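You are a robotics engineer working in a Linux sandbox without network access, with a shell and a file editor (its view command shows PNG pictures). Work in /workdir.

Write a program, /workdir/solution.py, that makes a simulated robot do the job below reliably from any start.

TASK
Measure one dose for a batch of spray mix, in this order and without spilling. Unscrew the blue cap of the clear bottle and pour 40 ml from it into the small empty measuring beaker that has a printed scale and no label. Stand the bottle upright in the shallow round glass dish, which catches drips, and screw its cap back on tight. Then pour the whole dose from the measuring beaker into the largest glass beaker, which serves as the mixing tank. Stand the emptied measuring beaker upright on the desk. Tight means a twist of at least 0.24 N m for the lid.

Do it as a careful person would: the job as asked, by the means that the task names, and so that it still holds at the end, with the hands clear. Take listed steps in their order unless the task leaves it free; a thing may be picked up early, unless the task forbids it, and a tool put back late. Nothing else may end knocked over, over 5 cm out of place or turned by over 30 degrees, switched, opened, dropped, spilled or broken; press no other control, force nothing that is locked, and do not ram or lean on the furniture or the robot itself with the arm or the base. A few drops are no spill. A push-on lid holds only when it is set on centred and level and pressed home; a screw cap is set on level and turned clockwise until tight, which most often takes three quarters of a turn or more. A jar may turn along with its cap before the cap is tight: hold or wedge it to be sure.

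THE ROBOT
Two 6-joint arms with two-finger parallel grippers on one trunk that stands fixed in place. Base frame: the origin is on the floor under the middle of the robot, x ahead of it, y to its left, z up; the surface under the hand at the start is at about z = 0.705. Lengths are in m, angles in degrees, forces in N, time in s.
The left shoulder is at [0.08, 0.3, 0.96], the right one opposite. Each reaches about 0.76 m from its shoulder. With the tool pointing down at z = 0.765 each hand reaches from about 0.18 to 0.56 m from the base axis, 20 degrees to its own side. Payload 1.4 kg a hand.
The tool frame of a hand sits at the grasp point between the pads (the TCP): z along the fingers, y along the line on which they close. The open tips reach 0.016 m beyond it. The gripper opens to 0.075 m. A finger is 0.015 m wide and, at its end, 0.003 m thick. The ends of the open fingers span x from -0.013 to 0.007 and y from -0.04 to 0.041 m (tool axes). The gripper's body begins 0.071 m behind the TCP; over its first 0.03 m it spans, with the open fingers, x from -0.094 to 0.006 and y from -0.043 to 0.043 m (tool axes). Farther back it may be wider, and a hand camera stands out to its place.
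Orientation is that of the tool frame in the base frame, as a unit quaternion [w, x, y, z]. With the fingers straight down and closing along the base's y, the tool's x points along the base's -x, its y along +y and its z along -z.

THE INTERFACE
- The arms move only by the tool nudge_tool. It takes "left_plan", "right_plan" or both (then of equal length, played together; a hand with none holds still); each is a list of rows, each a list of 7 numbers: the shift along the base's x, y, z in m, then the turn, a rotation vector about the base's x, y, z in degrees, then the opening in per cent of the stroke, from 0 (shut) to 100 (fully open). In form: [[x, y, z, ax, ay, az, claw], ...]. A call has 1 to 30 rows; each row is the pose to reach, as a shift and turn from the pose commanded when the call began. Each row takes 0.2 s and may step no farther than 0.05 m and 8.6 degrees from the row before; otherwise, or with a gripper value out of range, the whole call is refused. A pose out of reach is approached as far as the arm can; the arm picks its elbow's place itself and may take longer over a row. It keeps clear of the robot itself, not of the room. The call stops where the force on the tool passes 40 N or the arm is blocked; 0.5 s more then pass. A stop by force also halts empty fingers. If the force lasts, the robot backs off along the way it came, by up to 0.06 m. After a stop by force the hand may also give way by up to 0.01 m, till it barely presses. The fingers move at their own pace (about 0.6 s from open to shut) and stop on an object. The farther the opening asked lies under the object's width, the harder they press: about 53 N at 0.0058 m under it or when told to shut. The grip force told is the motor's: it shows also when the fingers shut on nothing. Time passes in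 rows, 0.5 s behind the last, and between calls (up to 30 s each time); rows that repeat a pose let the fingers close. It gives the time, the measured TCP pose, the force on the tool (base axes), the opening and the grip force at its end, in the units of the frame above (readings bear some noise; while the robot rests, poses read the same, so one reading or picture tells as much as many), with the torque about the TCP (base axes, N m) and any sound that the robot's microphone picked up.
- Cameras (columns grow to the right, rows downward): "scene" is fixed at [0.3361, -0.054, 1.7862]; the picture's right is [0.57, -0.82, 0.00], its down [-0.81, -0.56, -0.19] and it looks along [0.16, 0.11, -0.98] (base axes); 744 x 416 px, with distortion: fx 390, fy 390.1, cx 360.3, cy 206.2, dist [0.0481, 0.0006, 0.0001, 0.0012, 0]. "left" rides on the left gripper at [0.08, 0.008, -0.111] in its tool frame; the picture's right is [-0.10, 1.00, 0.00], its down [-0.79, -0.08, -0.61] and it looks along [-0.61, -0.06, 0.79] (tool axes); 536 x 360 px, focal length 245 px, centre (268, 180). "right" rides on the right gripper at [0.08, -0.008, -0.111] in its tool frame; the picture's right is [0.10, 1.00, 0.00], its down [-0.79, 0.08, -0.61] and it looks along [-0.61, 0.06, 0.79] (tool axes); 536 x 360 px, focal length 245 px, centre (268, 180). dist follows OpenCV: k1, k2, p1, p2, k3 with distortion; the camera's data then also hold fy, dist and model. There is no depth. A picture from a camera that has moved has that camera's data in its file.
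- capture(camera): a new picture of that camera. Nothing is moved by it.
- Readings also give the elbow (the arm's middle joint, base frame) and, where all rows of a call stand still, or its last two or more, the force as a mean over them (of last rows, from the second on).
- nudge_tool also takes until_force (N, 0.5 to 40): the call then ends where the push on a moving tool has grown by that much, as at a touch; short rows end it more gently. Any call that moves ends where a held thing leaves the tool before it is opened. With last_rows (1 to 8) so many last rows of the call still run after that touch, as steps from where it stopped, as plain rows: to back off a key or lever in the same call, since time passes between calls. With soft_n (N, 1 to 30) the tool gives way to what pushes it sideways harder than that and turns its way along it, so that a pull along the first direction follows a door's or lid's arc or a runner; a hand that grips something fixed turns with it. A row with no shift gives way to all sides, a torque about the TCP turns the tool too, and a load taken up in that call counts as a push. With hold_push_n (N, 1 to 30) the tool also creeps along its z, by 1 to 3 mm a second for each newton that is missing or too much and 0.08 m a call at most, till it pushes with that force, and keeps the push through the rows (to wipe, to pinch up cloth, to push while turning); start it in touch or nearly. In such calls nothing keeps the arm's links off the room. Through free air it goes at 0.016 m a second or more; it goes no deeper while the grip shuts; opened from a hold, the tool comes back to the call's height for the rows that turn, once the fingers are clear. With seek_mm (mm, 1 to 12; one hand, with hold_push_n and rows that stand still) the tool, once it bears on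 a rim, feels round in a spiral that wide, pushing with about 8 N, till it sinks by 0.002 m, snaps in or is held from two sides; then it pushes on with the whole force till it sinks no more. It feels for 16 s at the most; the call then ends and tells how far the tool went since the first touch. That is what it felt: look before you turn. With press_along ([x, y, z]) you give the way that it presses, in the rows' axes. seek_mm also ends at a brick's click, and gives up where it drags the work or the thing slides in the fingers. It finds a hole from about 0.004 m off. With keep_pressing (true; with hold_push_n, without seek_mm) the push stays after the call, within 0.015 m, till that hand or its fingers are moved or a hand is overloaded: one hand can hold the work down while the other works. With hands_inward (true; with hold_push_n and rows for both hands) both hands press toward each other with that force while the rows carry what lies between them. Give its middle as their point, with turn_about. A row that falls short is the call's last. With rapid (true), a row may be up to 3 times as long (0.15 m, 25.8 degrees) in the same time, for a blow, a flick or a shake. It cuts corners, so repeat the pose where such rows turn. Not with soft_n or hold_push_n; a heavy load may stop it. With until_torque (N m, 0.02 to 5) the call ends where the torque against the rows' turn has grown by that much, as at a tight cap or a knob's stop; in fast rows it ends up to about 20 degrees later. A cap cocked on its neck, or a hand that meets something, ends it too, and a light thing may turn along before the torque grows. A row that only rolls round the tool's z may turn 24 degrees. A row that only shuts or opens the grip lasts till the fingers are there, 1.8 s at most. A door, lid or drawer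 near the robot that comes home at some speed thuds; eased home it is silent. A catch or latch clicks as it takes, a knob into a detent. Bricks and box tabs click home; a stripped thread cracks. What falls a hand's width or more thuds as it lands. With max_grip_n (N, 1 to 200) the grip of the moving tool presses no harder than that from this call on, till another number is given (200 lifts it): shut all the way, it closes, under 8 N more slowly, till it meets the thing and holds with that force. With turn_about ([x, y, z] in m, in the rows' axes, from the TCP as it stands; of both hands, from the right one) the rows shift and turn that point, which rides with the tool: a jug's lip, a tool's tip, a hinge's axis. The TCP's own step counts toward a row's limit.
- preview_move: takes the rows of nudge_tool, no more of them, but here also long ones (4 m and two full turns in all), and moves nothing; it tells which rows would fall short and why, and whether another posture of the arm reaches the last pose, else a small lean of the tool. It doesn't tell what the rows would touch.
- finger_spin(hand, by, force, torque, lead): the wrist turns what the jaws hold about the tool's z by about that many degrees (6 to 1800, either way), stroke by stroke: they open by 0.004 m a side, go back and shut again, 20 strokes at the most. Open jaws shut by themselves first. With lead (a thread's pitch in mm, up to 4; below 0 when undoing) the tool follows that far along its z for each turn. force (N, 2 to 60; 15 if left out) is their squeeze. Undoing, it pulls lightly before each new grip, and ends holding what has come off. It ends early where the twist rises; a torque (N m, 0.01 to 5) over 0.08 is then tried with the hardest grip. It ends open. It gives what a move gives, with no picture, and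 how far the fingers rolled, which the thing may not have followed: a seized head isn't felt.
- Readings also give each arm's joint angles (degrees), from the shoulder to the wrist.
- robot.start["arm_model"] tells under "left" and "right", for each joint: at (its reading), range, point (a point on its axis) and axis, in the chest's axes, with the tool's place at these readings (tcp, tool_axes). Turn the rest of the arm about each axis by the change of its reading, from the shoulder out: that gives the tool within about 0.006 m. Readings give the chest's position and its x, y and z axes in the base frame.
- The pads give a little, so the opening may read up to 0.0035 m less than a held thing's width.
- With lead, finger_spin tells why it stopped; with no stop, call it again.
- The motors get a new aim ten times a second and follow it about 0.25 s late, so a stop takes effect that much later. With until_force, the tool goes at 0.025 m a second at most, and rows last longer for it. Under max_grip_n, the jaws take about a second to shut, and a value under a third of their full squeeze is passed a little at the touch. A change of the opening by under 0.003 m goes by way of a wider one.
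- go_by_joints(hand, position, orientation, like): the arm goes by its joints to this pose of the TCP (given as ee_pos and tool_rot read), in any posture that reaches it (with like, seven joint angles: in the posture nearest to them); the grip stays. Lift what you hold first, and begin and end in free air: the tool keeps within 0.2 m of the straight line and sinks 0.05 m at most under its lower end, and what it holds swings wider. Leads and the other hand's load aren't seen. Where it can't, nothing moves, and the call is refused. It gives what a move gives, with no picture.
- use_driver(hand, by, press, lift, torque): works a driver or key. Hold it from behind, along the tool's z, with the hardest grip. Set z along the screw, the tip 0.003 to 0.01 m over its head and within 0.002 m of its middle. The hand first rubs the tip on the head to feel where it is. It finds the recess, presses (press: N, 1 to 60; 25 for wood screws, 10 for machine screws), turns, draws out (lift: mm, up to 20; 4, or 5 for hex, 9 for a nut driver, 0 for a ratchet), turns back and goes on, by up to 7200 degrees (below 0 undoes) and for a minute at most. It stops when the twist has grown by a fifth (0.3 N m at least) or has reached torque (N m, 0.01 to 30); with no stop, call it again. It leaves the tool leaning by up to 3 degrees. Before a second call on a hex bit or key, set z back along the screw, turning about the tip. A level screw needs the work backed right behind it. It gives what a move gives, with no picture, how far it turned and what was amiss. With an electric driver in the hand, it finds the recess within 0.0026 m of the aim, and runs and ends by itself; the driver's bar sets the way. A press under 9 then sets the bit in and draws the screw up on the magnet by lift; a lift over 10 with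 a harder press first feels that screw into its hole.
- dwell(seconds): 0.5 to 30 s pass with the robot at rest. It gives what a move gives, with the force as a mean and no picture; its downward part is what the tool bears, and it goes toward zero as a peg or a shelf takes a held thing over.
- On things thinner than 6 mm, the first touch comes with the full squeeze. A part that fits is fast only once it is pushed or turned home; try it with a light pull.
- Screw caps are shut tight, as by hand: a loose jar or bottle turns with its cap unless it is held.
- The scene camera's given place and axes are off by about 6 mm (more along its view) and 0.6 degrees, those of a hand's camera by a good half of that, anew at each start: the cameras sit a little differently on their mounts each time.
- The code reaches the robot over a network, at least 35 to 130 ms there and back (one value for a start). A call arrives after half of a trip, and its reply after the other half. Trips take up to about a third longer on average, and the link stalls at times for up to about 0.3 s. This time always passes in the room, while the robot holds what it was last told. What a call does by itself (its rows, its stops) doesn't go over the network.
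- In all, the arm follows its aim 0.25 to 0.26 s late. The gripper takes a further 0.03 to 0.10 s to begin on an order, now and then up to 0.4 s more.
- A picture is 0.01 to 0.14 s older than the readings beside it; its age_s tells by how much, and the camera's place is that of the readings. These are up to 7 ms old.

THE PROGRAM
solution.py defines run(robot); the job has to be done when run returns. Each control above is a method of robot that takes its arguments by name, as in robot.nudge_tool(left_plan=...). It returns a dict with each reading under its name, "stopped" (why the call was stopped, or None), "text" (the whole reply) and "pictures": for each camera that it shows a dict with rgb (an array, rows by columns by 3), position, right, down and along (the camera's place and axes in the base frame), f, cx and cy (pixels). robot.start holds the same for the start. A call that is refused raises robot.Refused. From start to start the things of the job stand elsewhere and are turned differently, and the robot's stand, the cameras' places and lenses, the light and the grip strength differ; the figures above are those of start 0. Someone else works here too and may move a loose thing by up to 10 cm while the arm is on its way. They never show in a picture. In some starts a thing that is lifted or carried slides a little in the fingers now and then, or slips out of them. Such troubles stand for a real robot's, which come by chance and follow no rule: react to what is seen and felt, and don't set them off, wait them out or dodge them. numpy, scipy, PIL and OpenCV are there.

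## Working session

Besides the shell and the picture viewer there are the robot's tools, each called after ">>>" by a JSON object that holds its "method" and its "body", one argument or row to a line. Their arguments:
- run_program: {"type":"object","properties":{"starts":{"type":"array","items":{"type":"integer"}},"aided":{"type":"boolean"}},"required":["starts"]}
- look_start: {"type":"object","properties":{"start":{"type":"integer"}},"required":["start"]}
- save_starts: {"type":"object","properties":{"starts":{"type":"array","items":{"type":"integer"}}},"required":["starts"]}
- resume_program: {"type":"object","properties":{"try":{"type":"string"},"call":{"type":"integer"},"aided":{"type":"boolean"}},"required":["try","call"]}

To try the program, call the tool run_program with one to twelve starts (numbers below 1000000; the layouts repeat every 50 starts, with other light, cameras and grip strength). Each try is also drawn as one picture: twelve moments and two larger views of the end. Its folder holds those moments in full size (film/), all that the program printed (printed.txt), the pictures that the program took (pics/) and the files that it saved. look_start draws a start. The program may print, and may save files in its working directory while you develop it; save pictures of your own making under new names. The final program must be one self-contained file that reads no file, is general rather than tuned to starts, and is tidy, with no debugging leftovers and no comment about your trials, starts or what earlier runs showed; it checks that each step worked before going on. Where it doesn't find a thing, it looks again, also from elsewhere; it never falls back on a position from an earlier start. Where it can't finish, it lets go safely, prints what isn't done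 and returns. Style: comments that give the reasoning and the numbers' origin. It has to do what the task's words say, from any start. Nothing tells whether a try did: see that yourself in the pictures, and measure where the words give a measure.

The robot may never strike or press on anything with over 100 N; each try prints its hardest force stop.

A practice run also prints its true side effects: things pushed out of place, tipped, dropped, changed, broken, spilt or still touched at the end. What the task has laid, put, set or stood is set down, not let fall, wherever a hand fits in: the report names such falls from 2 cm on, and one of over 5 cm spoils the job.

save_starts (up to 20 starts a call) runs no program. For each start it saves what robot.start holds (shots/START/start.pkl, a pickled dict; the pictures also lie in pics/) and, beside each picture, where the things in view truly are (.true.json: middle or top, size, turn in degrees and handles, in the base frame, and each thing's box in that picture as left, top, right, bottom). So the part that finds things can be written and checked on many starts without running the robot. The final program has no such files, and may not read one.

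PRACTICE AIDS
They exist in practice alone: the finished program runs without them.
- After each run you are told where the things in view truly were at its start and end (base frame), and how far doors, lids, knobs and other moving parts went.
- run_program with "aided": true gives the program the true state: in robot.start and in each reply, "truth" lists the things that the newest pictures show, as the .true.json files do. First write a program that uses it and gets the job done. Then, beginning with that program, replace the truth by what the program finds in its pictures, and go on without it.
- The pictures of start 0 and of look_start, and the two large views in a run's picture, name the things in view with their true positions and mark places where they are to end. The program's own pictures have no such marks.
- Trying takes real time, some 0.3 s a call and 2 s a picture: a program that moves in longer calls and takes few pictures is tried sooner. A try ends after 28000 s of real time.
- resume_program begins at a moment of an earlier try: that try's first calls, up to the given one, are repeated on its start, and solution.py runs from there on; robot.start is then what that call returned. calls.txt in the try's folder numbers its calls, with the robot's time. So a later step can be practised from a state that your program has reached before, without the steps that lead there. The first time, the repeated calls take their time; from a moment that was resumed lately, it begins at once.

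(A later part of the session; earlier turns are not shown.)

```bash
cd /workdir; cat src/p4_job.py
```

```text
# --------------------------------------------------------------------------------------------------- job

# The right hand holds the bottle's body from the side, its camera above, looking down on neck and desk. The
# wrist can do that only with the fingers turned well to the left of the arm's bearing.
BOTTLE_LEAN, BOTTLE_GRIP_HEIGHT, BOTTLE_OFFSET = 56.0, 0.066, 68.0
BOTTLE_OFFSETS = (68, 64, 61, 58, 75, 52, 85, 45, 95, 35, 110)
# The left hand takes the cap from the other side, its camera below and level with the neck.
CAP_LEAN, CAP_STROKE, CAP_GRIP_RISE, CAP_CLAW = 45.0, 50.0, 0.004, 72.0
CAP_TIP = 12.0  # as it is set on; the hand's own droop takes 2 to 7 degrees off that
CAP_TORQUE = 0.45  # N m, about twice what counts as tight
BEAKER_LEAN, BEAKER_GRIP_HEIGHT = 55.0, 0.046
TANK_HEIGHT = STACKS["tank"][0][1]
CARRY_HEIGHT = 0.035  # clears the dish, sag included, and is no long fall
DISH_FLOOR = 0.004
GOOD_FIT = {"beaker": 0.33, "tank": 0.33, "dish": 0.24}  # a little over what chance matches score in a wide search
SHOVE = 0.13  # someone may have moved a thing by 0.1, and the cameras disagree by the rest


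class Job:
    def __init__(self, robot):
        self.robot, self.readings = robot, dict(robot.start)
        self.left, self.right = (Arm(robot, hand, self.readings) for hand in SIDE)
        self.desk = Desk({"left": self.left, "right": self.right})
        self.feet = self.desk.feet
        self.capped, self.in_dish = True, False
        self.station = None  # where both hands work on the cap: spot, right heading, first left heading
        self.cap_reach = 0.66  # how far from its base the left arm is trusted to work on the cap
        self.seat = None  # as the cap came off: the left tool's turn, and the arms' disagreement about the ring
        self.screwed = 0.0  # how far the cap has been turned since it was set on
        self.dish_home = None  # the bottle's foot and the right heading when it was stood in the dish
        self.beaker_home = None  # the same for the measuring beaker and the left hand, and that hand's plumb there
        self.dose = 0.0
        self.blind = []  # camera places from which the thing sought did not show

    # ------------------------------------------------------------------------------------------- finding

    @staticmethod
    def aside(arm):
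        """A pose in which the arm hides nothing of the work from the scene camera."""
        side = SIDE[arm.hand]
        if arm.held and arm.held.name != "cap":
            foot = on_desk(arm_base(arm.hand) + 0.36 * toward(-22 * side)) + 0.12 * UP
            return arm.held.standing(foot, -22 * side + (BOTTLE_OFFSET if arm.held.name == "bottle" else 0))
        return np.array([0.19, -0.40 * side, 0.93]), tool_frame(-35 * side, 0)

    def scene(self):
        return View(self.robot.capture(camera="scene")["pictures"]["scene"])

    def survey(self):
        """Takes both arms out of the way, finds the four things from above and sees where the hand cameras sit."""
        arms = (self.left, self.right)
        starts = [arm.pose for arm in arms]
        paths = [[blend(arm.pose, self.aside(arm), share) for share in np.linspace(0.1, 1, 10)] for arm in arms]
        reply = self.robot.nudge_tool(**{arm.hand + "_plan": arm.rows(path, arm.pose) for arm, path in zip(arms, paths)})
        for arm, start, path in zip(arms, starts, paths):
            arm.book(reply, start, path[-1])
            picture = self.robot.capture(camera=arm.hand)["pictures"][arm.hand]
            arm.camera = camera_place(arm.hand, [self.robot.start["pictures"][arm.hand], picture])
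        view = self.scene()
        self.desk.front = front_edge(view)
        self.feet.clear()
        for name in ("bottle", "dish", "tank", "beaker"):
            found = self.sightings(view, name)
            self.feet[name] = found[0] if found else self.search_by_hand(name)
        places = np.array(list(self.feet.values()))
        self.desk.back = max(self.feet["beaker"][0] + 0.15, places[:, 0].max() + 0.075)
        self.desk.wall = min(Desk.WALL_Y, places[:, 1].min() - 0.28)

    def sightings(self, view, name, near=None):
        """Where the scene camera shows a thing within the hands' reach; near an earlier place, if it has one."""
        def possible(foot):
            others = [(other, at) for other, at in self.feet.items() if other != name and near is None]
            free = all(apart(foot, at) > STACKS[other][0][0] + 0.5 * STACKS[name][0][0] for other, at in others)
            hands = {"tank": ["left"], "beaker": ["left", "right"]}.get(name, ["right"])
            reached = all(apart(foot, arm_base(hand)) < 0.7 for hand in hands) and foot[0] > self.desk.front - 0.005
            return free and reached and (near is None or apart(foot, near) < SHOVE + 0.03)
        if name == "bottle":
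            found = blue_blobs(view, DESK + MOUTH_HEIGHT)
        else:
            places = [np.array([0.46 + x, y, DESK]) for x, y in grid(0.6, 0.04) if abs(x) < 0.26]
            found = Lines(view).from_above(name, [place for place in places if possible(place)])
            # Seen from above, an empty beaker has the desk's colour, and one with a sample in it hasn't.
            colour = cv2.blur(tint(view.rgb), (5, 5))
            plain = np.median(sample(colour, view.pixels([place for place in places if place[0] > self.desk.front])))
            found = [foot for foot in found if name != "beaker" or
                     sample(colour, view.pixels([foot, foot + 0.015 * UP, foot + 0.03 * UP])).min() > plain - 0.1]
        return [on_desk(foot) for foot in found if possible(foot)]

    def find_from_above(self, view, name, near=None):
        found = self.sightings(view, name, near)
        if not found:
            raise Trouble(f"the {name} is not to be seen")
        self.feet[name] = found[0]

    def look_again(self, arm, name, known):
        """Looks from above around where a thing was last known to be, with the arm that sought it out of the way."""
        self.desk.travel(arm, self.aside(arm))
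        self.feet[name] = (self.sightings(self.scene(), name, known) + [known])[0]

    def search_by_hand(self, name):
        """Looks the desk over patch by patch with an empty hand's camera, from above the tallest of the things."""
        arm, desk = self.left if name in ("tank", "beaker") else self.right, self.desk
        sight = unit(np.array([0.0, -0.4, 1.0])) @ CAMERA_AXES[arm.hand]  # to a part of the picture beyond the fingers
        for x, y in itertools.product((0.2, 0.08), {"beaker": (0.0,), "tank": (0.12, 0.28)}.get(name, (-0.15, -0.33))):
            self.feet[name] = spot = np.array([desk.front + x, y, DESK])
            turns = [tool_frame(heading, lean) for heading in range(0, 360, 30) for lean in (-15, -35, -55)]
            poses = [(spot - R @ (distance * sight + arm.camera), R) for R in turns for distance in (0.34, 0.4)]
            pose = roomiest([(0.1 * (pose[0][2] - DESK - 0.17), pose) for pose in poses if pose[0][2] > DESK + 0.17],
                            lambda pose: desk.room(arm, [pose], desk.posts(), desk.other_arm(arm)))
            if pose is not None:
                desk.travel(arm, pose)
                arm.wait(1.1)
                seen = self.see_bottle(arm.look()) if name == "bottle" else self.see_glass(arm.look(), name)
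                desk.travel(arm, self.aside(arm))
                if seen is not None:
                    return on_desk(seen[0])
        raise Trouble(f"the {name} is not to be seen")

    def see_glass(self, view, name, radius=SHOVE, hidden=False):
        """A glass thing in a hand's picture, or None: the point plumb under its rim's middle, and its axis."""
        lines, height = Lines(view, hidden), OUTLINES[name]["circles"][0][1]
        least = GOOD_FIT[name] - 0.04 * (radius < 0.03)
        others = [at for other, at in self.feet.items() if other not in (name, "bottle", "beaker")]
        shape = "beaker with dose" if name == "beaker" and self.dose > DOSE - 4 else name
        fits = [lines.find(shape, self.feet[name], min(0.03, radius))]
        if radius > 0.03 and fits[0][0] < least + 0.12:
            score, foot, axis = lines.find(shape, self.feet[name], radius)
            fits.append((score - 0.07, foot, axis))  # a wide search meets better chance matches
        for score, foot, axis in sorted(fits, key=lambda fit: -fit[0]):
            foot = foot + height * (axis - UP)
            near = abs(foot[2] - DESK) < 0.045 and apart(foot, self.feet[name]) < SHOVE + 0.03
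            if score > least and near and all(apart(foot, at) > 0.04 for at in others):
                return foot, axis
        return None

    def see_neck(self, view, radius):
        """The middle of the bottle's ring as the right hand's camera shows it from above, or None."""
        near = self.feet["bottle"] + RING_HEIGHT * UP
        if not self.capped:
            return fit_ring(view, near, radius)[0]
        cap = fit_cap(view, near + CAP_TIGHT * UP, radius, CAP_WITH_RING)
        return None if cap is None else cap - CAP_TIGHT * UP

    def see_bottle(self, view):
        neck = self.see_neck(view, SHOVE)
        return None if neck is None else (neck - RING_HEIGHT * UP, UP)

    def stale(self, pose):
        """The dislike of looking once more from near where nothing showed."""
        camera = pose[0] + pose[1] @ CAMERA_PLACE["left"]
        return sum(max(0.0, 0.02 - 0.17 * np.linalg.norm(camera - old)) for old in self.blind)

    def approach(self, arm, name, plan, see):
        """Goes to where the plan looks at a thing from, until it is seen where the plan took it to be.

        plan() gives a choice that begins with that pose, see(view) the thing's foot and axis or None.
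        """
        known = self.feet[name]
        for _ in range(5):
            choice = plan()
            if choice is None:
                self.look_again(arm, name, known)
                raise Trouble(f"the {arm.hand} hand has no room at the {name}")
            self.desk.travel(arm, choice[0])
            arm.settle(choice[0], 0.008, 1)
            arm.wait(1.1)  # the soft links swing on after the motors have stopped
            view = arm.look()
            seen = see(view)
            if seen is None:
                self.blind.append(view.position)
                self.look_again(arm, name, known)
                continue
            self.blind.clear()
            moved, self.feet[name] = apart(seen[0], self.feet[name]), seen[0]
            if moved < 0.04:
                return choice, view, seen[1]
        raise Trouble(f"the {arm.hand} hand's camera does not find the {name}")

    # ------------------------------------------------------------------------------------------ carrying

    @staticmethod
    def raise_load(arm):
        if arm.held_point()[2] < DESK + 0.6 * CARRY_HEIGHT:
            arm.lift(CARRY_HEIGHT)

    def carry(self, arm, spot, heading):
        """Brings the held thing upright over a spot."""
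        self.raise_load(arm)
        goal = arm.held.standing(on_desk(spot) + CARRY_HEIGHT * UP, heading)
        self.desk.travel(arm, goal)
        arm.settle(goal, 0.004, 2)

    def put_down(self, arm, surface=DESK):
        arm.lower_to_touch(arm.pose[0][2] + surface - arm.held_point()[2])
        self.feet[arm.held.name] = arm.held_point()

    def let_go(self, arm):
        """Opens the hand round a thing that stands, and draws it up clear of it."""
        name = arm.held.name
        self.feet[name] = arm.held_point()
        arm.relax(0.004)
        arm.open()
        self.withdraw(arm, name)

    def withdraw(self, arm, name):
        """The open fingers go up and, as far as room and reach call for it, back along the thing's sides."""
        p, R = arm.pose
        posts, other = self.desk.posts(ignore=[name]), self.desk.other_arm(arm)
        clear = max(self.feet[name][2] + STACKS[name][-1][1] + 0.05 - p[2], 0.025)
        for up, backs, within in ((0.025, (0.0, 0.02, 0.04), 0.006), (clear, (0.02, 0.04, 0.06), 0.015)):
            options = [(0.15 * back, (p + up * UP - back * toward(arm.heading), R)) for back in backs]
            pose = roomiest(options, lambda pose: self.desk.room(arm, [pose], posts, other), least=-0.02)
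            arm.settle(pose or options[-1][1], within, 2, 2 * within)

    # ---------------------------------------------------------------------------------------- the bottle

    @staticmethod
    def bottle_headings(foot):
        return [(0.0002 * abs(offset - BOTTLE_OFFSET), bearing("right", foot) + offset) for offset in BOTTLE_OFFSETS]

    def bottle_grip(self, heading, height=BOTTLE_GRIP_HEIGHT):
        """The pads' middle is 3 mm short of the TCP."""
        return self.feet["bottle"] + height * UP + 0.003 * toward(heading), tool_frame(heading, BOTTLE_LEAN, True)

    def take_bottle(self):
        """The open fingers have 4 mm to spare on each side, so they come down over the neck, aimed thrice more."""
        right = self.right
        if right.held:
            return

        def plan():
            posts, other = self.desk.posts(ignore=["bottle"]), self.desk.other_arm(right)
            options = [(dislike + self.stale(self.bottle_grip(h, 0.2)), h) for dislike, h in self.bottle_headings(self.feet["bottle"])]
            heading = roomiest(options, lambda h: self.desk.room(
                right, [self.bottle_grip(h, z) for z in (BOTTLE_GRIP_HEIGHT, 0.13, 0.2)], posts, other, STROKE))
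            return None if heading is None else (self.bottle_grip(heading, 0.2), heading)
        (_, heading), view, _ = self.approach(right, "bottle", plan, self.see_bottle)
        neck = self.feet["bottle"] + RING_HEIGHT * UP
        self.feet["bottle"] = right.set_plumb(Lines(view).bottle_axis(neck), neck) - RING_HEIGHT * UP
        self.grip_bottle(heading, (0.135, 0.105, BOTTLE_GRIP_HEIGHT))

    def grip_bottle(self, heading, heights):
        """Looks at the neck from each of the heights, and shuts the hand where it was last seen."""
        right = self.right
        for height in heights:
            right.settle(self.bottle_grip(heading, height), 0.002, 2, 0.015)
            neck = self.see_neck(right.look(), 0.015)
            if neck is None:
                raise Trouble("the bottle is not under the right hand")
            self.feet["bottle"] = neck - RING_HEIGHT * UP
        right.settle(self.bottle_grip(heading), 0.003, 2)
        right.shut_on("bottle", self.feet["bottle"])
        self.check_bottle_in_hand(standing=True)

    def check_bottle_in_hand(self, standing=False):
        """Sees where the neck is in the hand. A bottle that slid in the air is taken to have turned between the pads."""
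        right, held = self.right, self.right.held
        self.feet["bottle"] = right.held_point()
        neck = self.see_neck(right.look(), 0.03) if self.capped else \
            fit_ring(right.look(), right.held_point(RING_HEIGHT), 0.025, right.pose[1] @ held.axis)[0]
        if neck is None:
< truncated lines 263-582 >
...le()
        self.slide_dish(*self.dish_home)
        self.let_go(right)
        self.desk.travel(right, self.aside(right))
        view = self.scene()
        self.find_from_above(view, "bottle", home)
        # From above the dish shows only while it is empty.
        way = apart(home, self.station[0])
        empty = [foot for foot in self.sightings(view, "dish") if apart(foot, home) + apart(foot, self.station[0]) < way + 0.22]
        if empty:
            self.in_dish, self.feet["dish"] = False, empty[0]
            raise Trouble("the bottle has left its dish")
        self.feet["dish"] = self.feet["bottle"]
        if apart(self.feet["bottle"], home) > 0.04:
            raise Trouble("the bottle is not where the dish belongs")

    # ------------------------------------------------------------------------------------------ the dose

    def plan_pour(self):
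        """Where the left camera sees both the neck and the liquid, and how the right hand tips the bottle."""
        left, right, desk = self.left, self.right, self.desk
        foot = on_desk(self.feet["beaker"])
        rim, posts, beside = foot + Gauge.RIM_HEIGHT * UP, desk.posts(), desk.posts(ignore=["beaker"])
        wanted = np.vstack([circle(rim, UP, 0.032, 6), circle(foot, UP, 0.028, 6), rim + 0.055 * UP])
        # From 35 degrees above, the desk is the liquid's background; from close by, a millilitre is most of a pixel.
        views = []
        for azimuth, elevation, distance, sidelong, lean in itertools.product(
                range(0, 181, 15), (36, 29, 44), (0.17, 0.2, 0.24), (-45, -30, 0, 30, 45), (25, 40, 55)):
            camera = foot + 0.025 * UP + distance * turn(toward(azimuth - 90), elevation) @ toward(azimuth)
            R = tool_frame(azimuth + 180 + sidelong, lean)
            pose = camera - R @ left.camera, R
            if in_plain_view("left", *pose, wanted):
                sight = np.vstack([camera + np.linspace(0.1, 0.8, 6)[:, None] * (end - camera) for end in (foot, rim)])
                behind = np.c_[foot - np.outer([0.04, 0.08], toward(azimuth)), [0.025, 0.025]]
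                dislike = 0.0004 * abs(elevation - 36) + 0.1 * (distance - 0.17) + 0.005 * (gap_to_posts(behind, beside) < 0)
                views.append((dislike + self.stale(pose), azimuth, pose, np.c_[sight, np.full(12, 0.015)]))
        plans = {}

        def room(way):
            azimuth, heading = way
            poses = [bottle_tipped(right.held, rim, heading, azimuth, tilt) for tilt in (98, 85, 70, 50, 25, 0)]
            gap = desk.room(right, poses, posts, NOTHING, load_posts=beside)
            if gap < 0.004:
                return gap
            sweep, pouring = desk.other_arm(left, poses), desk.balls(right, poses[1])[0]

            def view_room(view):
                return min(desk.room(left, [view[0]], posts, sweep), gap_to_posts(view[1], beside) + 0.02,
                           gap_to_balls(view[1], pouring) + 0.02)
            # The ring is fitted best from within 65 degrees of its axis.
            view = roomiest([(dislike + 0.0001 * abs(azimuth - 45 - at), (pose, sight))
                             for dislike, at, pose, sight in views if abs(azimuth - at) < 70], view_room)
            if view is None:
                return -1.0
            plans[way] = view[0], heading, azimuth
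            return min(gap, view_room(view))
        ahead = bearing("right", foot)
        way = roomiest([(0.00015 * (abs(offset - 100) + abs(between - 35)), (ahead + offset, ahead + offset - between))
                        for offset in (100, 85, 115, 70, 130, 55) for between in (35, 20, 50)], room, enough=0.025)
        return plans.get(way)

    def pour_dose(self):
        left, right = self.left, self.right
        self.take_bottle()
        if right.held_point()[1] > self.feet["beaker"][1]:  # from the left hand's side it would have to pass that hand
            self.raise_load(right)
            for arm in (left, right):
                self.desk.travel(arm, self.aside(arm))
        seen = []

        def see(view):
            """At long reach the camera's reading leans by degrees; turned back by them, the beaker is where it truly is."""
            found = self.see_glass(view, "beaker")
            if found is None:
                return None
            seen[:] = found[0] + Gauge.RIM_HEIGHT * UP, found[1]
            if len(self.blind) < 2 and Gauge(view, *seen).faintness > 0.32:
                return None
            return on_desk(view.position + swing(seen[1], UP) @ (seen[0] - view.position)), UP
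        (_, heading, azimuth), _, _ = self.approach(left, "beaker", self.plan_pour, see)
        pour = Pour(left, right, heading, azimuth, self.feet["beaker"] + Gauge.RIM_HEIGHT * UP, seen, self.dose)
        self.raise_load(right)
        self.desk.travel(right, pour.pose(0))
        self.check_bottle_in_hand()
        try:
            pour.meter()
        finally:
            self.dose = pour.volume
            if right.held:
                pour.tip_to(0)
        print(f"The measuring beaker holds {self.dose:.1f} ml.")

    # ------------------------------------------------------------------------------------------ the tank

    @staticmethod
    def beaker_tipped(held, rim, heading, azimuth, tilt):
        """The lip is as low as the beaker's own wall allows, and so far in that it is still over the tank if the
        beaker slides through the fingers till its flare stops it, which is 22 mm."""
        wall = min(0.072 * np.cos(np.radians(tilt)), 0.040 / np.tan(np.radians(max(tilt, 1))))
        lip = rim + (0.024 + max(0.0, wall)) * UP - 0.008 * toward(azimuth)
        return held.pouring(lip, heading, azimuth, tilt, 0.072, 0.025)

    def plan_emptying(self, held):
        """A pose that shows the tank, the heading and the azimuth to tip toward, and the room that this has."""
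        left, desk, foot = self.left, self.desk, on_desk(self.feet["tank"])
        rim, posts, other = foot + TANK_HEIGHT * UP, desk.posts(ignore=["beaker"]), desk.other_arm(left)
        beside = desk.posts(ignore=["beaker", "tank"])

        def room(way):
            poses = [self.beaker_tipped(held, rim, *way, tilt) for tilt in (120, 105, 85, 60, 30, 0)]
            return desk.room(left, poses, posts, other, WIDTHS["beaker"], held, beside)
        # Tipped partly forward, the beaker pours clear of the lower finger.
        ahead = bearing("left", foot)
        way = roomiest([(0.00002 * abs(offset) + 0.0001 * abs(abs(between) - 35), (ahead + offset, ahead + offset + between))
                        for offset in range(-90, 91, 15) for between in (-35, 35, -20, 20, -50, 50)], room, enough=0.02)
        if way is None:
            return None
        # The camera looks level. Tipped forward by 28 degrees, far from spilling, it has the tank below and beside the beaker.
        wanted, options = np.vstack([circle(rim, UP, 0.05, 8), foot]), []
        for turned, sidelong, distance, elevation in itertools.product(
                range(-75, 76, 15), (-31, 31), (0.25, 0.22, 0.28), (30, 36, 24)):
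            heading = way[0] + turned
            R = turn(toward(heading + 90), 28) @ held.standing(foot, heading)[1]
            camera = rim - distance * turn(toward(heading + sidelong + 90), elevation) @ toward(heading + sidelong)
            pose = camera - R @ left.camera, R
            if in_plain_view("left", *pose, wanted):
                dislike = 0.00008 * abs(turned) + 0.1 * abs(distance - 0.25) + 0.0004 * abs(elevation - 30)
                options.append((dislike + self.stale(pose), pose))
        pose = roomiest(options, lambda pose: desk.room(left, [pose], posts, other, WIDTHS["beaker"], held))
        return None if pose is None else (pose, *way, room(way))

    def beaker_grip(self, heading, back=0.0, up=0.0):
        return (self.feet["beaker"] + (BEAKER_GRIP_HEIGHT + up) * UP + (0.003 - back) * toward(heading),
                tool_frame(heading, BEAKER_LEAN))

    def take_beaker(self):
        left, desk = self.left, self.desk
        if left.held:
            return

        def plan():
            posts, other = desk.posts(ignore=["beaker"]), desk.other_arm(left)
            ahead = bearing("left", self.feet["beaker"])
            options = [(0.00005 * abs(offset) + self.stale(self.beaker_grip(ahead + offset, 0.06, 0.06)), ahead + offset)
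                       for offset in range(-90, 91, 10)]
            heading = roomiest(options, lambda h: desk.room(
                left, [self.beaker_grip(h, *by) for by in ((0, 0), (0.015, 0.03), (0.06, 0.06))], posts, other, STROKE))
            return None if heading is None else (self.beaker_grip(heading, 0.06, 0.06), heading)
        (_, heading), _, axis = self.approach(left, "beaker", plan, lambda view: self.see_glass(view, "beaker"))
        self.feet["beaker"] = left.set_plumb(axis, self.feet["beaker"] + Gauge.RIM_HEIGHT * UP) - Gauge.RIM_HEIGHT * UP
        left.settle(self.beaker_grip(heading, 0.015, 0.03), 0.003, 2, 0.015)
        seen = self.see_glass(left.look(), "beaker", 0.015)
        if seen is None or np.linalg.norm(seen[0] - self.feet["beaker"]) > 0.016:
            raise Trouble("the measuring beaker is not before the left hand")
        self.feet["beaker"] = seen[0]
        left.settle(self.beaker_grip(heading), 0.002, 3, 0.012)
        left.shut_on("beaker", self.feet["beaker"], max_grip_n=30)  # thin glass
        self.beaker_home = self.feet["beaker"], left.heading, left.plumb

    def empty_beaker(self):
        left = self.left
        self.take_beaker()
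        self.raise_load(left)

        def see(view, radius=SHOVE):
            beaker = view.behind(left.held_point(0.036), left.pose[1] @ left.held.axis, 0.029, 0.039)
            return self.see_glass(view, "tank", radius, beaker)
        (_, heading, azimuth, _), _, axis = self.approach(left, "tank", lambda: self.plan_emptying(left.held), see)
        self.feet["tank"] = left.set_plumb(axis, self.feet["tank"] + TANK_HEIGHT * UP) - TANK_HEIGHT * UP

        def tipped(*tilts):
            return [self.beaker_tipped(left.held, self.feet["tank"] + TANK_HEIGHT * UP, heading, azimuth, tilt) for tilt in tilts]
        above = raised(*tipped(20), 0.015)
        self.desk.travel(left, above)
        left.settle(above, 0.004, 2)
        seen = see(left.look(), 0.02)
        if seen is None:
            raise Trouble("the tank is not under the measuring beaker")
        self.feet["tank"] = seen[0]
        left.follow(tipped(30, 40, 45), 0.02, 7.0)
        left.settle(*tipped(45), 0.004, 2)
        # 40 ml reach the lip at about 65 degrees and are out by 95; the rest drains the last drops.
        left.follow(tipped(*range(50, 96, 5)), 0.02, 3.5)
        left.follow(tipped(*range(100, 121, 5)), 0.02, 6.0)
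        left.wait(2.0)
        self.dose = 0.0
        left.follow(tipped(*range(110, -1, -10)), 0.03, 8.0)

    def stand_beaker(self):
        left = self.left
        home, heading, plumb = self.beaker_home
        if left.held:
            left.use_plumb(plumb)
            self.carry(left, home, heading)
            self.put_down(left, home[2])
            self.let_go(left)
        left.settle(self.beaker_grip(heading, 0.06, 0.06), 0.01, 1)
        view = left.look()
        seen = self.see_glass(view, "beaker", 0.03)
        self.desk.travel(left, self.aside(left))
        if seen is None:
            self.find_from_above(self.scene(), "beaker", self.feet["beaker"])
        elif (Gauge(view, seen[0] + Gauge.RIM_HEIGHT * UP, seen[1]).volume() or 0.0) > 8:
            self.empty_beaker()
            raise Trouble("the measuring beaker was not empty")

    # ------------------------------------------------------------------------------------------- trouble

    def draw_back(self):
        """Brings the hands back to where a step can begin anew."""
        for arm in (self.left, self.right):
            if arm.held and arm.held.name == "cap" and self.capped:
                arm.held = None
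            elif arm.held and arm.held.name == "cap" and apart(arm.pose[0], self.feet["bottle"]) < 0.06:
                arm.lift(0.04)
            tip = np.r_[arm.pose[0], 0.0][None]
            gap, name = min([(1.0, "")] + [(gap_to_posts(tip, self.desk.stack(name)), name) for name in self.feet])
            if not arm.held:
                arm.open()
                if gap < 0.06:
                    self.withdraw(arm, name)

    def set_aside(self, arm):
        """Stands what a hand holds on the nearest free spot of the desk, unless it stands already, and lets go."""
        desk, here = self.desk, arm.held_point()
        if here[2] > DESK + 0.02:
            posts, other, offset = desk.posts(), desk.other_arm(arm), BOTTLE_OFFSET if arm is self.right else 0.0
            spots = [np.array([x, y, DESK]) for x in np.arange(desk.front + 0.06, desk.back - 0.06, 0.03) for y in np.arange(-0.4, 0.4, 0.03)]
            options = [(0.05 * apart(spot, here), (spot, bearing(arm.hand, spot) + offset)) for spot in spots]
            place = roomiest(options, lambda place: desk.room(arm, [arm.held.standing(*place)], posts, other), least=0.0)
            if place is None:
                raise Trouble(f"there is no free spot for the {arm.held.name}")
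            self.carry(arm, *place)
            self.put_down(arm)
        self.let_go(arm)

    def works(self, name, step):
        try:
            step()
            return True
        except (Trouble, self.robot.Refused) as trouble:
            print(f"While trying to {name}: {trouble}")
            if isinstance(trouble, Slipped) and trouble.name != "cap":
                self.feet[trouble.name] = on_desk(trouble.near)
            return False

    def attempt(self, name, step):
        """Tries a step up to four times, but anew only once both hands are clear; tells whether it was done."""
        for _ in range(4):
            if self.works(name, step):
                return True
            if not any(self.works("draw back", self.draw_back) for _ in range(3)):
                break
        return False

    def give_up(self):
        for arm in (self.right, self.left):
            self.attempt(f"free the {arm.hand} hand", lambda: arm.held and self.set_aside(arm))


def run(robot):
    job = Job(robot)
    steps = [("find the things", job.survey),
             ("unscrew the cap", job.uncap),
             ("pour 40 ml into the measuring beaker", job.pour_dose),
             ("stand the bottle in the dish", job.stand_in_dish),
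             ("screw the cap on tight", job.recap),
             ("slide the dish back to its place", job.return_dish),
             ("pour the dose into the tank", job.empty_beaker),
             ("stand the measuring beaker on the desk", job.stand_beaker)]
    while steps and job.attempt(*steps[0]):
        steps.pop(0)
    if steps:
        job.give_up()
    print("Not done: " + "; ".join(name for name, _ in steps) + "." if steps else "The job is done.")
```

```bash
cd /workdir; sed -n 258,590p src/p4_job.py
```

```text
        right, held = self.right, self.right.held
        self.feet["bottle"] = right.held_point()
        neck = self.see_neck(right.look(), 0.03) if self.capped else \
            fit_ring(right.look(), right.held_point(RING_HEIGHT), 0.025, right.pose[1] @ held.axis)[0]
        if neck is None:
            raise Trouble("the bottle's neck does not show in the right hand")
        p, R = right.pose
        if not standing:
            pads = held.foot - (held.foot @ held.axis) * held.axis
            held.axis = unit((neck - p) @ R - pads)
        held.foot = (neck - p) @ R - RING_HEIGHT * held.axis
        self.feet["bottle"] = right.held_point()

    def straighten_bottle(self):
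        """The bottle may have tipped or slid in the fingers; let go, it stands straight and is gripped as at first."""
        right = self.right
        self.feet["bottle"] = right.held_point()
        right.relax(0.004)
        right.open()
        self.grip_bottle(right.heading, (BOTTLE_GRIP_HEIGHT,))

    # ------------------------------------------------------------------------------------------- the cap

    @staticmethod
    def cap_grip(cap, heading):
        return cap + CAP_GRIP_RISE * UP, tool_frame(heading, CAP_LEAN)

    @staticmethod
    def slide_stops(start, end, count):
        """Feet and headings along a straight way; the fingers keep their angle to the arm's bearing."""
        offsets = [heading - bearing("right", foot) for foot, heading in (start, end)]
        feet = start[0] + np.linspace(0, 1, count + 1)[1:, None] * flat(end[0] - start[0])
        return [(foot, bearing("right", foot) + offset) for foot, offset in zip(feet, np.linspace(*offsets, count + 1)[1:])]

    def plan_station(self):
        """A spot near the dish that both hands work at well; with the bottle in it, one that it can be slid to.

        The cap goes back on best where it came off, as the arms' errors are then the same.
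        """
        left, right, desk = self.left, self.right, self.desk
        here, dish = on_desk(right.held_point()), on_desk(self.feet["dish"])
        usual = self.station[0] if self.station else here
        posts = desk.posts(ignore=["dish"] if self.in_dish else [])
        options, plans = [], {}
        for spot in [usual, here] + [np.array([0.44 + x, y - 0.1, DESK]) for x, y in grid(0.28, 0.02)]:
            reach = apart(spot, arm_base("left"))
            if reach < self.cap_reach and (spot is here or desk.front + 0.05 < spot[0] < desk.back - 0.06):
                dislike = 0.03 * apart(spot, dish) + 0.15 * max(0.0, reach - 0.57) + 0.004 * (apart(spot, usual) > 0.005)
                options.append((dislike, spot))

        def room(spot):
            way = here + np.linspace(0.1, 1, 10)[:, None] * (spot - here) if self.in_dish else spot[None]
            gap = gap_to_posts(np.c_[way, np.full(len(way), STACKS["dish"][0][0])], posts)
            if gap < 0.012:
                return gap - 0.012
            best = -1.0
            for offset in (80, 68, 92, 58):
                end = spot, bearing("right", spot) + offset
                stops = self.slide_stops((here, right.heading), end, 3) if self.in_dish else [end]
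                poses = [right.held.standing(*stop) for stop in stops]
                holding = min(gap, desk.room(right, poses, posts, NOTHING))
                for sweep in (-45, -38, -52, -60) if holding > max(0.0, best) + 0.003 else ():
                    first = bearing("left", spot) + sweep
                    cap = spot + (RING_HEIGHT + CAP_TIGHT) * UP
                    strokes = [self.cap_grip(cap, first + CAP_STROKE * k / 2) for k in range(3)]
                    setting = strokes[2][0], tool_frame(first + CAP_STROKE, CAP_LEAN + CAP_TIP)
                    # At long reach the left hand is read up to 25 mm farther out than it is.
                    spare = desk.balls(left, self.cap_grip(cap + 0.025 * toward(first - sweep), first))[1]
                    beside = desk.room(left, strokes + [setting, raised(setting, 0.05)], posts, desk.balls(right, poses[-1])[0], 0.055)
                    value = min(holding, 0.005 + min(spare, beside))
                    if value > best + 0.003:
                        best, plans[tuple(spot)] = value, (*end, first)
                    if best > 0.027:
                        return best
            return best
        spot = roomiest(options, room)
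        if spot is None:
            raise Trouble("there is no spot at which both hands can work on the cap")
        self.station = plans[tuple(spot)]

    @staticmethod
    def see_cap(view, near, radius, axis=UP):
        cap = cap_from_side(view, near, radius, axis)
        if cap is None:
            raise Trouble("the left hand's camera does not find the cap")
        return cap

    def grip_cap(self, cap, heading):
        """Brings the left hand round the cap by sight, as its readings hide the joints' backlash, and shuts it."""
        left = self.left
        for _ in range(5):
            cap = self.see_cap(left.look(), cap, 0.045)
            goal = self.cap_grip(cap, heading)
            miss = np.linalg.norm(goal[0] - left.pose[0])
            if miss < 0.003:
                break
            if self.desk.balls(left, goal)[1] < 0.003:
                self.cap_reach = apart(self.station[0], arm_base("left")) - 0.03
                raise Trouble("the cap is at the end of the left arm's reach")
            left.settle(goal, 0.002, 2)
        if miss > 0.008:
            raise Trouble("the left hand does not come to rest round the cap")
        left.shut_on("cap", cap - 0.008 * UP)

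    def reach_for_cap(self, heading):
        left, cap = self.left, self.right.held_point(RING_HEIGHT + CAP_TIGHT)
        before = self.cap_grip(cap + 0.035 * (UP - toward(heading)), heading)
        self.desk.travel(left, before)
        left.settle(before, 0.003, 2)
        left.wait(0.9)
        self.grip_cap(cap, heading)

    def twist(self, angle, end, pace=7.5, **options):
        """Turns the left hand about the upright while its TCP goes to end; tells whether that was stopped."""
        p, R = self.left.pose
        shares = np.linspace(0, 1, int(np.ceil(abs(angle) / pace)) + 1)[1:]
        return self.left.play([(p + share * (end - p), turn(UP, share * angle) @ R) for share in shares], **options)

    def regrip_cap(self, heading):
        """The way back is in two halves, as the hand may sink when its joints come free."""
        left = self.left
        cap, home = left.held_point(0.008), left.pose[0]
        left.open(CAP_CLAW)
        for share in (0.4, 1.0):
            self.twist(share * (heading - left.heading), home, 8.4)
        self.grip_cap(cap, heading)

    def uncap(self):
        right = self.right
        if not self.capped:
            return
        self.take_bottle()
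        self.plan_station()
        spot, heading, first = self.station
        if apart(spot, right.held_point()) > 0.005 or abs(heading - right.heading) > 6:
            self.carry(right, spot, heading)
            self.put_down(right)
            self.straighten_bottle()
        self.reach_for_cap(first)
        self.unscrew(first)

    def unscrew(self, first):
        """Every stroke ends where the first began, so that the bottle is not drawn aside little by little."""
        left = self.left
        home = left.pose[0]
        for stroke in range(1, 15):
            self.twist(CAP_STROKE, np.r_[home[:2], left.pose[0][2] + 0.0005])
            # The thread runs for three quarters of a turn or more. From then on a light pull shows if it is free.
            if stroke * CAP_STROKE >= 300 and self.pull_cap():
                return
            self.regrip_cap(first)
        raise Trouble("the cap does not come off")

    def pull_cap(self):
        """Notes how the cap rests on the neck and lifts it; tells whether it has come off."""
        left = self.left
        view = left.look()
        cap = self.see_cap(view, left.held_point(0.008), 0.015)
        ring, _ = fit_ring(view, cap - CAP_LOOSE * UP, 0.005, cap=(cap, UP))
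        if ring is None or np.linalg.norm(cap - CAP_LOOSE * UP - ring) > 0.004:
            ring = cap - CAP_LOOSE * UP
        (p, R), rest, offset = left.pose, cap - ring, ring - self.right.held_point(RING_HEIGHT)
        left.held = Held("cap", (p, R), cap - 0.008 * UP)
        left.shift(0.03 * UP, 0.008)
        ring, _ = fit_ring(left.look(), ring, 0.02, cap=(left.held_point(0.008), UP))
        if ring is None or (left.held_point(0.008) - ring - rest)[2] < 0.005:
            left.shift(-0.03 * UP, 0.01)
            return False
        self.capped, self.seat = False, (R, offset)
        left.settle((p + 0.03 * UP, R), 0.004, 2)
        left.shift(0.02 * UP - 0.04 * toward(left.heading), 0.025)
        return True

    def seat_cap(self):
        """Sets the cap on the neck; gives how far under the hand its command has got in pressing it on.

        The cap has a millimetre of play, less than the camera errs in range. But a hand that is held up gives way
        at its wrist and slides outward. So the cap lands short with its near edge low, and slides till that hooks.
        """
        left, (level, offset), heading = self.left, self.seat, self.station[2] + CAP_STROKE
        level = turn(UP, heading - azimuth_of(level[:, 2])) @ level
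        R = turn(toward(heading - 90), CAP_TIP) @ level
        ring = self.right.held_point(RING_HEIGHT) + offset

        def off_seat(radius):
            """The cap's height over its seat, and the shift that would bring it onto the neck's axis."""
            nonlocal ring
            view, cap_axis = left.look(), left.pose[1] @ left.held.axis
            cap = cap_from_side(view, left.held_point(0.008), 0.015, cap_axis)
            if cap is None:  # the fingers still have it where it was seen last
                cap = left.held_point(0.008)
            left.held.foot = left.held.foot + (cap - left.held_point(0.008)) @ left.pose[1]
            ring, axis = fit_ring(view, ring, radius, cap=(cap, cap_axis))
            if ring is None:
                raise Trouble("the left hand's camera does not find the bottle's neck")
            along = (cap - ring) @ axis
            return along - CAP_LOOSE, flat(ring + along * axis - cap)
        above = ring + (CAP_LOOSE + 0.045) * UP - R @ (left.held.foot + 0.008 * left.held.axis), R
        self.desk.travel(left, above)
        for short in (0.005, 0.003, 0.007, 0.005):
            left.settle(above, 0.004, 2)
            left.wait(0.9)
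            # Short steps, each aimed anew: joints that keep moving one way have no backlash.
            for _ in range(14):
                height, across = off_seat(0.035)
                across = across - short * toward(heading)
                miss = np.linalg.norm(across)
                # The cap's skirt meets the neck 9 mm above its seat, so it comes down to that within a funnel.
                if miss < (0.004 if height < 0.011 else 0.002) and height < 0.016:
                    break
                funnel = 0.013 + np.clip(1.5 * (miss - 0.002), 0.0, 0.012)
                down = np.clip(height - funnel, -0.012 if funnel > 0.016 else 0.0, 0.008)
                left.play([(left.pose[0] + across * (height > 0.008) - down * UP, R)])
            above, pressed = raised(left.pose, 0.025), 0.0
            while miss < 0.004 and height > 0.005 and pressed < 0.024:  # some 7 N with these soft joints
                pressed += left.press(np.clip(height + 0.002, 0.006, 0.014))
                height, across = off_seat(0.015)
            if height < 0.005 and np.linalg.norm(across) < 0.008:
                pressed += left.press(max(0.002, 0.012 - pressed), level @ R.T)
                if off_seat(0.015)[0] < 0.005:
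                    return pressed
            left.shift(pressed * UP)
        raise Trouble("the cap does not go over the neck")

    def screw_tight(self, heading, pressed):
        """Tight is where a second grip, too, meets the torque at once."""
        left, right = self.left, self.right
        home, stopped = left.pose[0], False
        for _ in range(16):
            before, stopped_before = left.heading - right.heading, stopped
            stopped = self.twist(-CAP_STROKE, np.r_[home[:2], left.pose[0][2] - 0.0015], 7.5 if self.screwed < 170 else 4.0,
                                 may_stop=True, until_torque=CAP_TORQUE)
            turned = before - (left.heading - right.heading)
            self.screwed += turned
            if stopped and stopped_before and turned < 22:
                return
            if pressed > 0.004 and not stopped:  # the thread has caught; still pressing, the open hand would sink
                left.shift(pressed * UP)
            pressed = 0.0
            self.regrip_cap(heading)
        raise Trouble("the cap turns without getting tight")

    def recap(self):
        left = self.left
        self.take_bottle()
        self.plan_station()
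        spot, heading, first = self.station
        self.slide_dish(spot, heading)
        self.straighten_bottle()
        pressed = 0.0
        if left.held:
            pressed = self.seat_cap()
            self.capped, self.screwed = True, 0.0
        else:
            self.reach_for_cap(first + CAP_STROKE)
        self.screw_tight(first + CAP_STROKE, pressed)
        if self.screwed < 200:  # the thread is longer than that
            self.regrip_cap(first)
            self.unscrew(first)
            raise Trouble("the cap jammed on the neck and was taken off again")
        left.open()
        self.withdraw(left, "bottle")

    # ------------------------------------------------------------------------------------------ the dish

    def stand_in_dish(self):
        right, desk = self.right, self.desk
        if self.in_dish:
            return
        self.take_bottle()

        def plan():
            dish, posts = on_desk(self.feet["dish"]), desk.posts(ignore=["dish"])
            heading = roomiest(self.bottle_headings(dish), lambda h: desk.room(
                right, [right.held.standing(dish + z * UP, h) for z in (DISH_FLOOR, CARRY_HEIGHT)], posts, NOTHING))
            if heading is None:
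                return None
            # From here the camera has the dish in view beside the bottle.
            posts, other = desk.posts(), desk.other_arm(right)
            options = [(0.0002 * abs(abs(side) - 60) + 0.05 * (z - 0.05) + 0.15 * (0.17 - distance),
                        right.held.standing(dish - distance * toward(heading + side) + z * UP, heading))
                       for side in (-75, -60, -45, 45, 60, 75) for distance in (0.17, 0.14, 0.11) for z in (0.05, 0.1)]
            pose = roomiest([(dislike + self.stale(pose), pose) for dislike, pose in options],
                            lambda pose: desk.room(right, [pose], posts, other))
            return None if pose is None else (pose, heading)
        self.raise_load(right)
        (_, heading), _, _ = self.approach(right, "dish", plan, lambda view: self.see_glass(view, "dish"))
        self.check_bottle_in_hand()
        for _ in range(2):
            # The bottle has 9 mm to spare on each side; the dish shows through it as long as it hangs above.
            above = right.held.standing(self.feet["dish"] + 0.03 * UP, heading)
            desk.travel(right, above)
            right.settle(above, 0.003, 2)
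            seen = self.see_glass(right.look(), "dish", 0.02)
            if seen is None:
                raise Trouble("the dish is not under the bottle")
            self.feet["dish"] = seen[0]
            if apart(seen[0], right.held_point()) < 0.008:
                break
        inward = -0.002 * toward(bearing("right", self.feet["dish"]))  # the hand drifts outward as it sinks
        right.settle(right.held.standing(self.feet["dish"] + inward + 0.025 * UP, heading), 0.002, 2)
        self.put_down(right, self.feet["dish"][2] + DISH_FLOOR)
        # Its rounded heel may have caught on the rim. Stirred under 2 N more, it slips in.
        p, R = right.pose
        right.play([(p + 0.007 * (toward(azimuth) * (azimuth < 720) - UP), R) for azimuth in range(0, 721, 60)])
        self.in_dish, self.dish_home = True, self.dish_home or (right.held_point(), right.heading)

    def slide_dish(self, spot, heading):
        """Slides the bottle, which takes its dish along and turns it. It bears on the desk only lightly."""
        right = self.right
        start, level = (right.held_point(), right.heading), right.pose[0][2]
        count = int(np.ceil(max(apart(spot, start[0]) / 0.05, abs(heading - start[1]) / 15, 1)))
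        stops = self.slide_stops(start, (spot, heading), count)
        for stop in stops + stops[-1:]:
            p, R = right.held.standing(*stop)
            level = min(level, right.pose[0][2])  # a hand that rises would lift the bottle over the rim
            right.follow([(np.r_[p[:2], level - 0.001], R)], 0.01, 4.0)
            self.feet["dish"] = self.feet["bottle"] = right.held_point()

    def return_dish(self):
        right, home = self.right, self.dish_home[0]
        self.desk.travel(self.left, self.aside(self.left))
        self.stand_in_dish()
        self.take_bottle()
        self.straighten_bottle()
        self.slide_dish(*self.dish_home)
        self.let_go(right)
        self.desk.travel(right, self.aside(right))
        view = self.scene()
        self.find_from_above(view, "bottle", home)
        # From above the dish shows only while it is empty.
        way = apart(home, self.station[0])
        empty = [foot for foot in self.sightings(view, "dish") if apart(foot, home) + apart(foot, self.station[0]) < way + 0.22]
```

```bash
cd /workdir; cat src/p3b_dose.py; cat dev/wrap.py; cat dev/lg.sh; cat dev/mk.sh
```

```text
# -------------------------------------------------------------------------------------------------- dose

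DOSE = 40.0


def bottle_tipped(held, rim, heading, azimuth, tilt):
    """The lip comes in and down as the bottle tips: to 16 mm over the rim and, as the stream leaps, 8 mm short of its middle."""
    foot_clear = DESK + 0.04 + MOUTH_HEIGHT * np.cos(np.radians(tilt)) + 0.02 * np.sin(np.radians(tilt))
    z = max(rim[2] + 0.016 + 0.001 * max(0.0, 76 - tilt), foot_clear)
    lip = np.r_[rim[:2], z] - (0.008 + 0.064 * max(0.0, 1 - tilt / 72)) * toward(azimuth)
    return held.pouring(lip, heading, azimuth, tilt, MOUTH_HEIGHT, MOUTH_RADIUS)


def head(portion):
    """How many ml must stand over the lip for a portion to run out in two seconds; as at a weir, flow grows with them."""
    return 3.2 * portion ** 0.74


class Pour:
    """The bottle over the measuring beaker, watched by the left hand's camera, which stays where it is."""
    ML_PER_DEGREE = 8.0  # what comes to stand over the lip while the bottle lies about level
    DRY_TILT = 76.0  # the bottle is half full, so it gives nothing until it is nearly level
    WET_TILT = 90.0  # where it waits after a tilt that must have given something, whatever the readings' error

    def __init__(self, left, right, heading, azimuth, rim, seen, volume):
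        self.left, self.right, self.heading, self.azimuth = left, right, heading, azimuth
        self.rim = rim  # where the right arm has it
        self.seen = seen  # where the left camera has it, and its axis
        self.offset = None  # of the bottle's ring, from the right arm's readings to the left camera
        self.tilt, self.volume = 0.0, volume

    def pose(self, tilt):
        return bottle_tipped(self.right.held, self.rim, self.heading, self.azimuth, tilt)

    def tip_to(self, tilt, seconds=0.0):
        """The turn is reckoned from the last command, and the mouth's place is put right only while nothing flows,
        so that a tilt asked for twice is the same twice."""
        right, start = self.right, self.pose(self.tilt)
        lack = start[0] + start[1] @ (right.held.foot + MOUTH_HEIGHT * right.held.axis) - right.held_point(MOUTH_HEIGHT)
        if tilt <= max(self.tilt, self.DRY_TILT) and np.linalg.norm(lack) > 0.002:
            start = start[0] - lack, start[1]
        path = [self.pose(t) for t in np.linspace(self.tilt, tilt, int(abs(tilt - self.tilt) / 8) + 2)[1:]]
        poses, self.tilt = paced([start] + path, 0.02, 6.0), tilt
        right.play(poses + poses[-1:] * max(0, round((seconds - 0.5) / 0.2) - len(poses)), start)

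    def watch(self):
        """The camera sees ring and rim together, which tells where the rim is for the right arm."""
        view, right = self.left.look(), self.right
        rim, axis = self.seen
        score, foot, axis = Lines(view).refine("beaker", rim - Gauge.RIM_HEIGHT * axis, axis)
        if score < 0.25:
            raise Trouble("the measuring beaker is no longer where it was")
        gauge = Gauge(view, foot + Gauge.RIM_HEIGHT * axis, axis)
        self.seen = gauge.rim, gauge.axis
        ring = right.held_point(RING_HEIGHT)
        near = ring + (gauge.rim - self.rim if self.offset is None else self.offset)
        seen, _ = fit_ring(view, near, 0.035, right.pose[1] @ right.held.axis)
        if seen is not None:
            rim = ring + swing(gauge.axis, UP) @ (gauge.rim - seen)
            self.rim = rim if self.offset is None else (rim + self.rim) / 2
            self.offset = seen - ring
        return gauge, seen is not None

    def aim(self):
        self.tip_to(35)
        self.right.settle(self.pose(35), 0.004, 2)
        for tilt in (58, 66, self.DRY_TILT - 6):
            self.tip_to(tilt, 1.0)
            gauge, aimed = self.watch()
        if not aimed:
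            raise Trouble("the left hand's camera does not find the bottle's neck over the beaker")
        return gauge

    def read(self, gauge):
        """Notes the volume and gives by how much it has grown. The first 6 ml do not cover the beaker's floor."""
        reading = gauge.volume()
        if reading is None and self.volume > 0:
            self.tip_to(self.tilt, 2.0)
            reading = self.watch()[0].volume()
        if reading is None and (self.volume > 0 or self.tilt > self.WET_TILT):
            raise Trouble("the liquid's surface does not show")
        before, self.volume = self.volume, reading or 0.0
        return max(0.0, self.volume - before)

    def meter(self):
        """Pours in portions, as only a calm surface can be read; each portion tells how far to tip for the next."""
        self.read(self.aim())
        portion, tilt = 0.0, self.DRY_TILT
        while self.volume < DOSE - 1.0:
            wanted = min(14.0, 0.7 * (DOSE - self.volume) + 0.3)
            tilt += np.clip((portion + head(wanted) - head(portion)) / self.ML_PER_DEGREE, -1.5, 2.0)
            if tilt > 108:
                raise Trouble("the bottle gives no more")
            self.tip_to(tilt, 2.0)
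            self.tip_to(tilt - 7, 3.0)
            portion = self.read(self.watch()[0])


# ---- development wrapper
import sys as _sys, pickle as _pickle
REPLAY = globals().get("REPLAY")
_N = {"working methanol bottle": "B", "lid": "L", "one hundred millilitre beaker": "b", "petri dish": "D", "large beaker": "T"}
def _f(v, k=1000): return "(" + ",".join("%.0f" % (k * x) for x in v) + ")"
def _g(v): return "None" if v is None else "(" + ",".join("%.1f" % (1000 * x) for x in v) + ")"
class Dev:
    def __init__(s, robot, replay=None):
        s.robot, s.k, s.old, s.last, s.T, s.t = robot, 0, [], {}, {}, 0
        s.Refused = getattr(robot, "Refused", RuntimeError)
        s.start = getattr(robot, "start", None)
        if replay:
            with open("/workdir/runs/%s/rec.pkl" % replay[0], "rb") as f:
                s.start = _pickle.load(f)
                while len(s.old) < replay[1]:
                    try: s.old.append(_pickle.load(f))
                    except EOFError: break
        s.f = open("rec.pkl" if robot is not None else "/dev/null", "wb")
        s.out = open("log.txt" if robot is not None else "/workdir/dev/replay.txt", "w")
        s.views = open("views.pkl" if robot is not None else "/workdir/runs/%s/views.pkl" % replay[0], "wb")
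        _pickle.dump(s.start, s.f)
    def log(s, *a):
        print(*a, file=s.out, flush=True)
    def chain(s):
        f, names = _sys._getframe(2), []
        while f:
            n = f.f_code.co_name
            if n not in ("run", "<module>", "play", "follow", "call", "<lambda>", "look", "<listcomp>", "wrapped", "attempt", "works", "<genexpr>") and "self" in f.f_locals and type(f.f_locals["self"]).__name__ in ("Job", "Arm", "Desk", "Pour"): names.append(n)
            f = f.f_back
        return ">".join(names[::-1])
    def __getattr__(s, name):
        def call(**kw):
            if s.k < len(s.old):
                n, _, r = s.old[s.k]
                assert n == name, ("replay differs", s.k, n, name)
            elif s.robot is None:
                raise SystemExit("end of replay")
            else:
                r = getattr(s.robot, name)(**kw)
            s.k += 1
            _pickle.dump((name, kw, r), s.f); s.f.flush()
            s.t = r.get("time", s.t)
            line = "%d t%.0f %s " % (s.k, s.t, s.chain())
            if name == "capture": line += "PIC " + kw["camera"]
            for h in ("left", "right"):
                if h + "_plan" in kw:
                    rows = kw[h + "_plan"]
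                    line += "%s%d d%s r%s c%.0f ->%s F%s M%s o%.1f " % (h[0].upper(), len(rows), _f(rows[-1][:3]), _f(rows[-1][3:6], 1), rows[-1][6], _f(r[h + "_ee_pos"]), _f(r[h + "_ft_force"], 1), _f(r[h + "_torque"], 100), 1000 * r[h + "_opening"])
            line += " ".join("%s=%s" % kv for kv in kw.items() if not kv[0].endswith("_plan") and kv[0] != "camera")
            if r.get("stopped"): line += " STOP:" + str(r["stopped"])
            extra = [l for l in r["text"].split("\n") if l.strip() and not l.startswith(("time", "left_", "right_", "chest", "left joints", "right joints", "taken"))]
            if extra: line += " TXT:" + " ".join(extra)[:200]
            for t in r.get("truth") or []:
                k = _N.get(t["name"])
                if k:
                    s.T[k] = t
                    v = np.r_[1000 * np.array(t["centre"]), t.get("tilt", 0) or 0, (t.get("yaw", 0) or 0) / 3]
                    if k not in s.last or np.abs(v - s.last[k]).max() > 1.01:
                        s.last[k] = v; line += " |%s%s t%.0f y%.0f" % (k, _f(v[:3], 1), v[3], 3 * v[4])
            s.log(line)
            return r
        return call
def _spy(owner, name, show):
    inner = owner[name] if isinstance(owner, dict) else getattr(owner, name)
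    def wrapped(*a, **kw):
        out = inner(*a, **kw)
        try: DEV.log("    %s %s" % (name, show(out, *a, **kw)))
        except Exception as e: DEV.log("    %s ?%r" % (name, e))
        return out
    if isinstance(owner, dict): owner[name] = wrapped
    else: setattr(owner, name, wrapped)
_spy(globals(), "fit_ring", lambda o, v, near, *a, **k: "near%s -> %s" % (_g(near), _g(o[0])) + ("" if o[0] is None else " ax" + _f(o[1], 57)))
_spy(globals(), "fit_cap", lambda o, v, near, *a, **k: "near%s -> %s" % (_g(near), _g(o)))
_spy(globals(), "cap_from_side", lambda o, v, near, *a, **k: "near%s -> %s" % (_g(near), _g(o)))
_spy(Lines, "find", lambda o, s, name, near, r: "%s near%s r%.2f -> %.2f %s axis%s" % (name, _f(near), r, o[0], _g(o[1]), _f(o[2][:2], 57)))
_spy(Lines, "bottle_axis", lambda o, *a: _f(o[:2], 57))
_spy(Gauge, "volume", lambda o, g: "%s calm %.2f %s" % (o and round(o, 1), g.clearness, _g(g.fitted[5:]) if o else ""))
_spy(Gauge, "__init__", lambda o, g, *a: "q%.2f" % g.rim_edge[2].mean())
_spy(Pour, "tip_to", lambda o, p, *a: "%.1f read %.2f" % (p.tilt, angle_between(p.right.pose[1] @ p.right.held.axis, UP)))
_spy(Pour, "watch", lambda o, p: "rim%s" % _g(p.rim))
_spy(Job, "survey", lambda o, j: str({k: _f(v[:2]) for k, v in j.feet.items()}) + " front %.3f back %.3f cams %s %s" % (j.desk.front, j.desk.back, _g(j.left.camera), _g(j.right.camera)))
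_spy(Job, "plan_station", lambda o, j: "%s %.0f %.0f" % (_f(j.station[0][:2]), *j.station[1:]))
_print = print
def print(*a, **k):
    _print(*a, **k)
    if "file" not in k: DEV.log("    TROUBLE" if "While" in a[0] else "    SAID", *a)
def _keep(o, arm):
    _pickle.dump((DEV.k, o.position, o.axes, arm.pose, arm.held and (arm.held.name, arm.held.foot, arm.held.axis)), DEV.views); DEV.views.flush()
_look = Arm.look
def look(self):
    o = _look(self); _keep(o, self); return o
Arm.look = look
_job_run = run
def run(robot):
    global DEV
    DEV = Dev(robot, REPLAY)
    _job_run(DEV)
#!/bin/bash
# lg.sh run from to [width]: compact log between first match of from and first later match of to
awk -v a="$2" -v b="$3" '$0~a{f=1} f&&$0~b&&n++>0{exit} f' /workdir/runs/$1/log.txt | grep -v " PIC \(left\|right\)$" | sed -E 's/^([0-9]+ t[0-9]+ )[a-z_]+>/\1/; s/ near\([^)]*\)//; s/ TXT:(.{0,70})[^|]*/ TXT:\1/' | awk '/^    /{sub(/^ +/,""); printf " {%s}",$0;next} {printf "\n%s",$0}' | cut -c1-${4:-230}; echo
#!/bin/bash
# mk.sh [folder call] : dev build;  extra patches in dev/extra.py
cd /workdir
cat src/p1_*.py src/p2_*.py src/p3_*.py src/p3b_*.py src/p4_*.py > solution.py
[ -n "$1" ] && echo "REPLAY = ('$1', $2)" >> solution.py
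[ -f dev/extra.py ] && cat dev/extra.py >> solution.py
cat dev/wrap.py >> solution.py
python -c "compile(open('solution.py').read(),'s','exec')"
```

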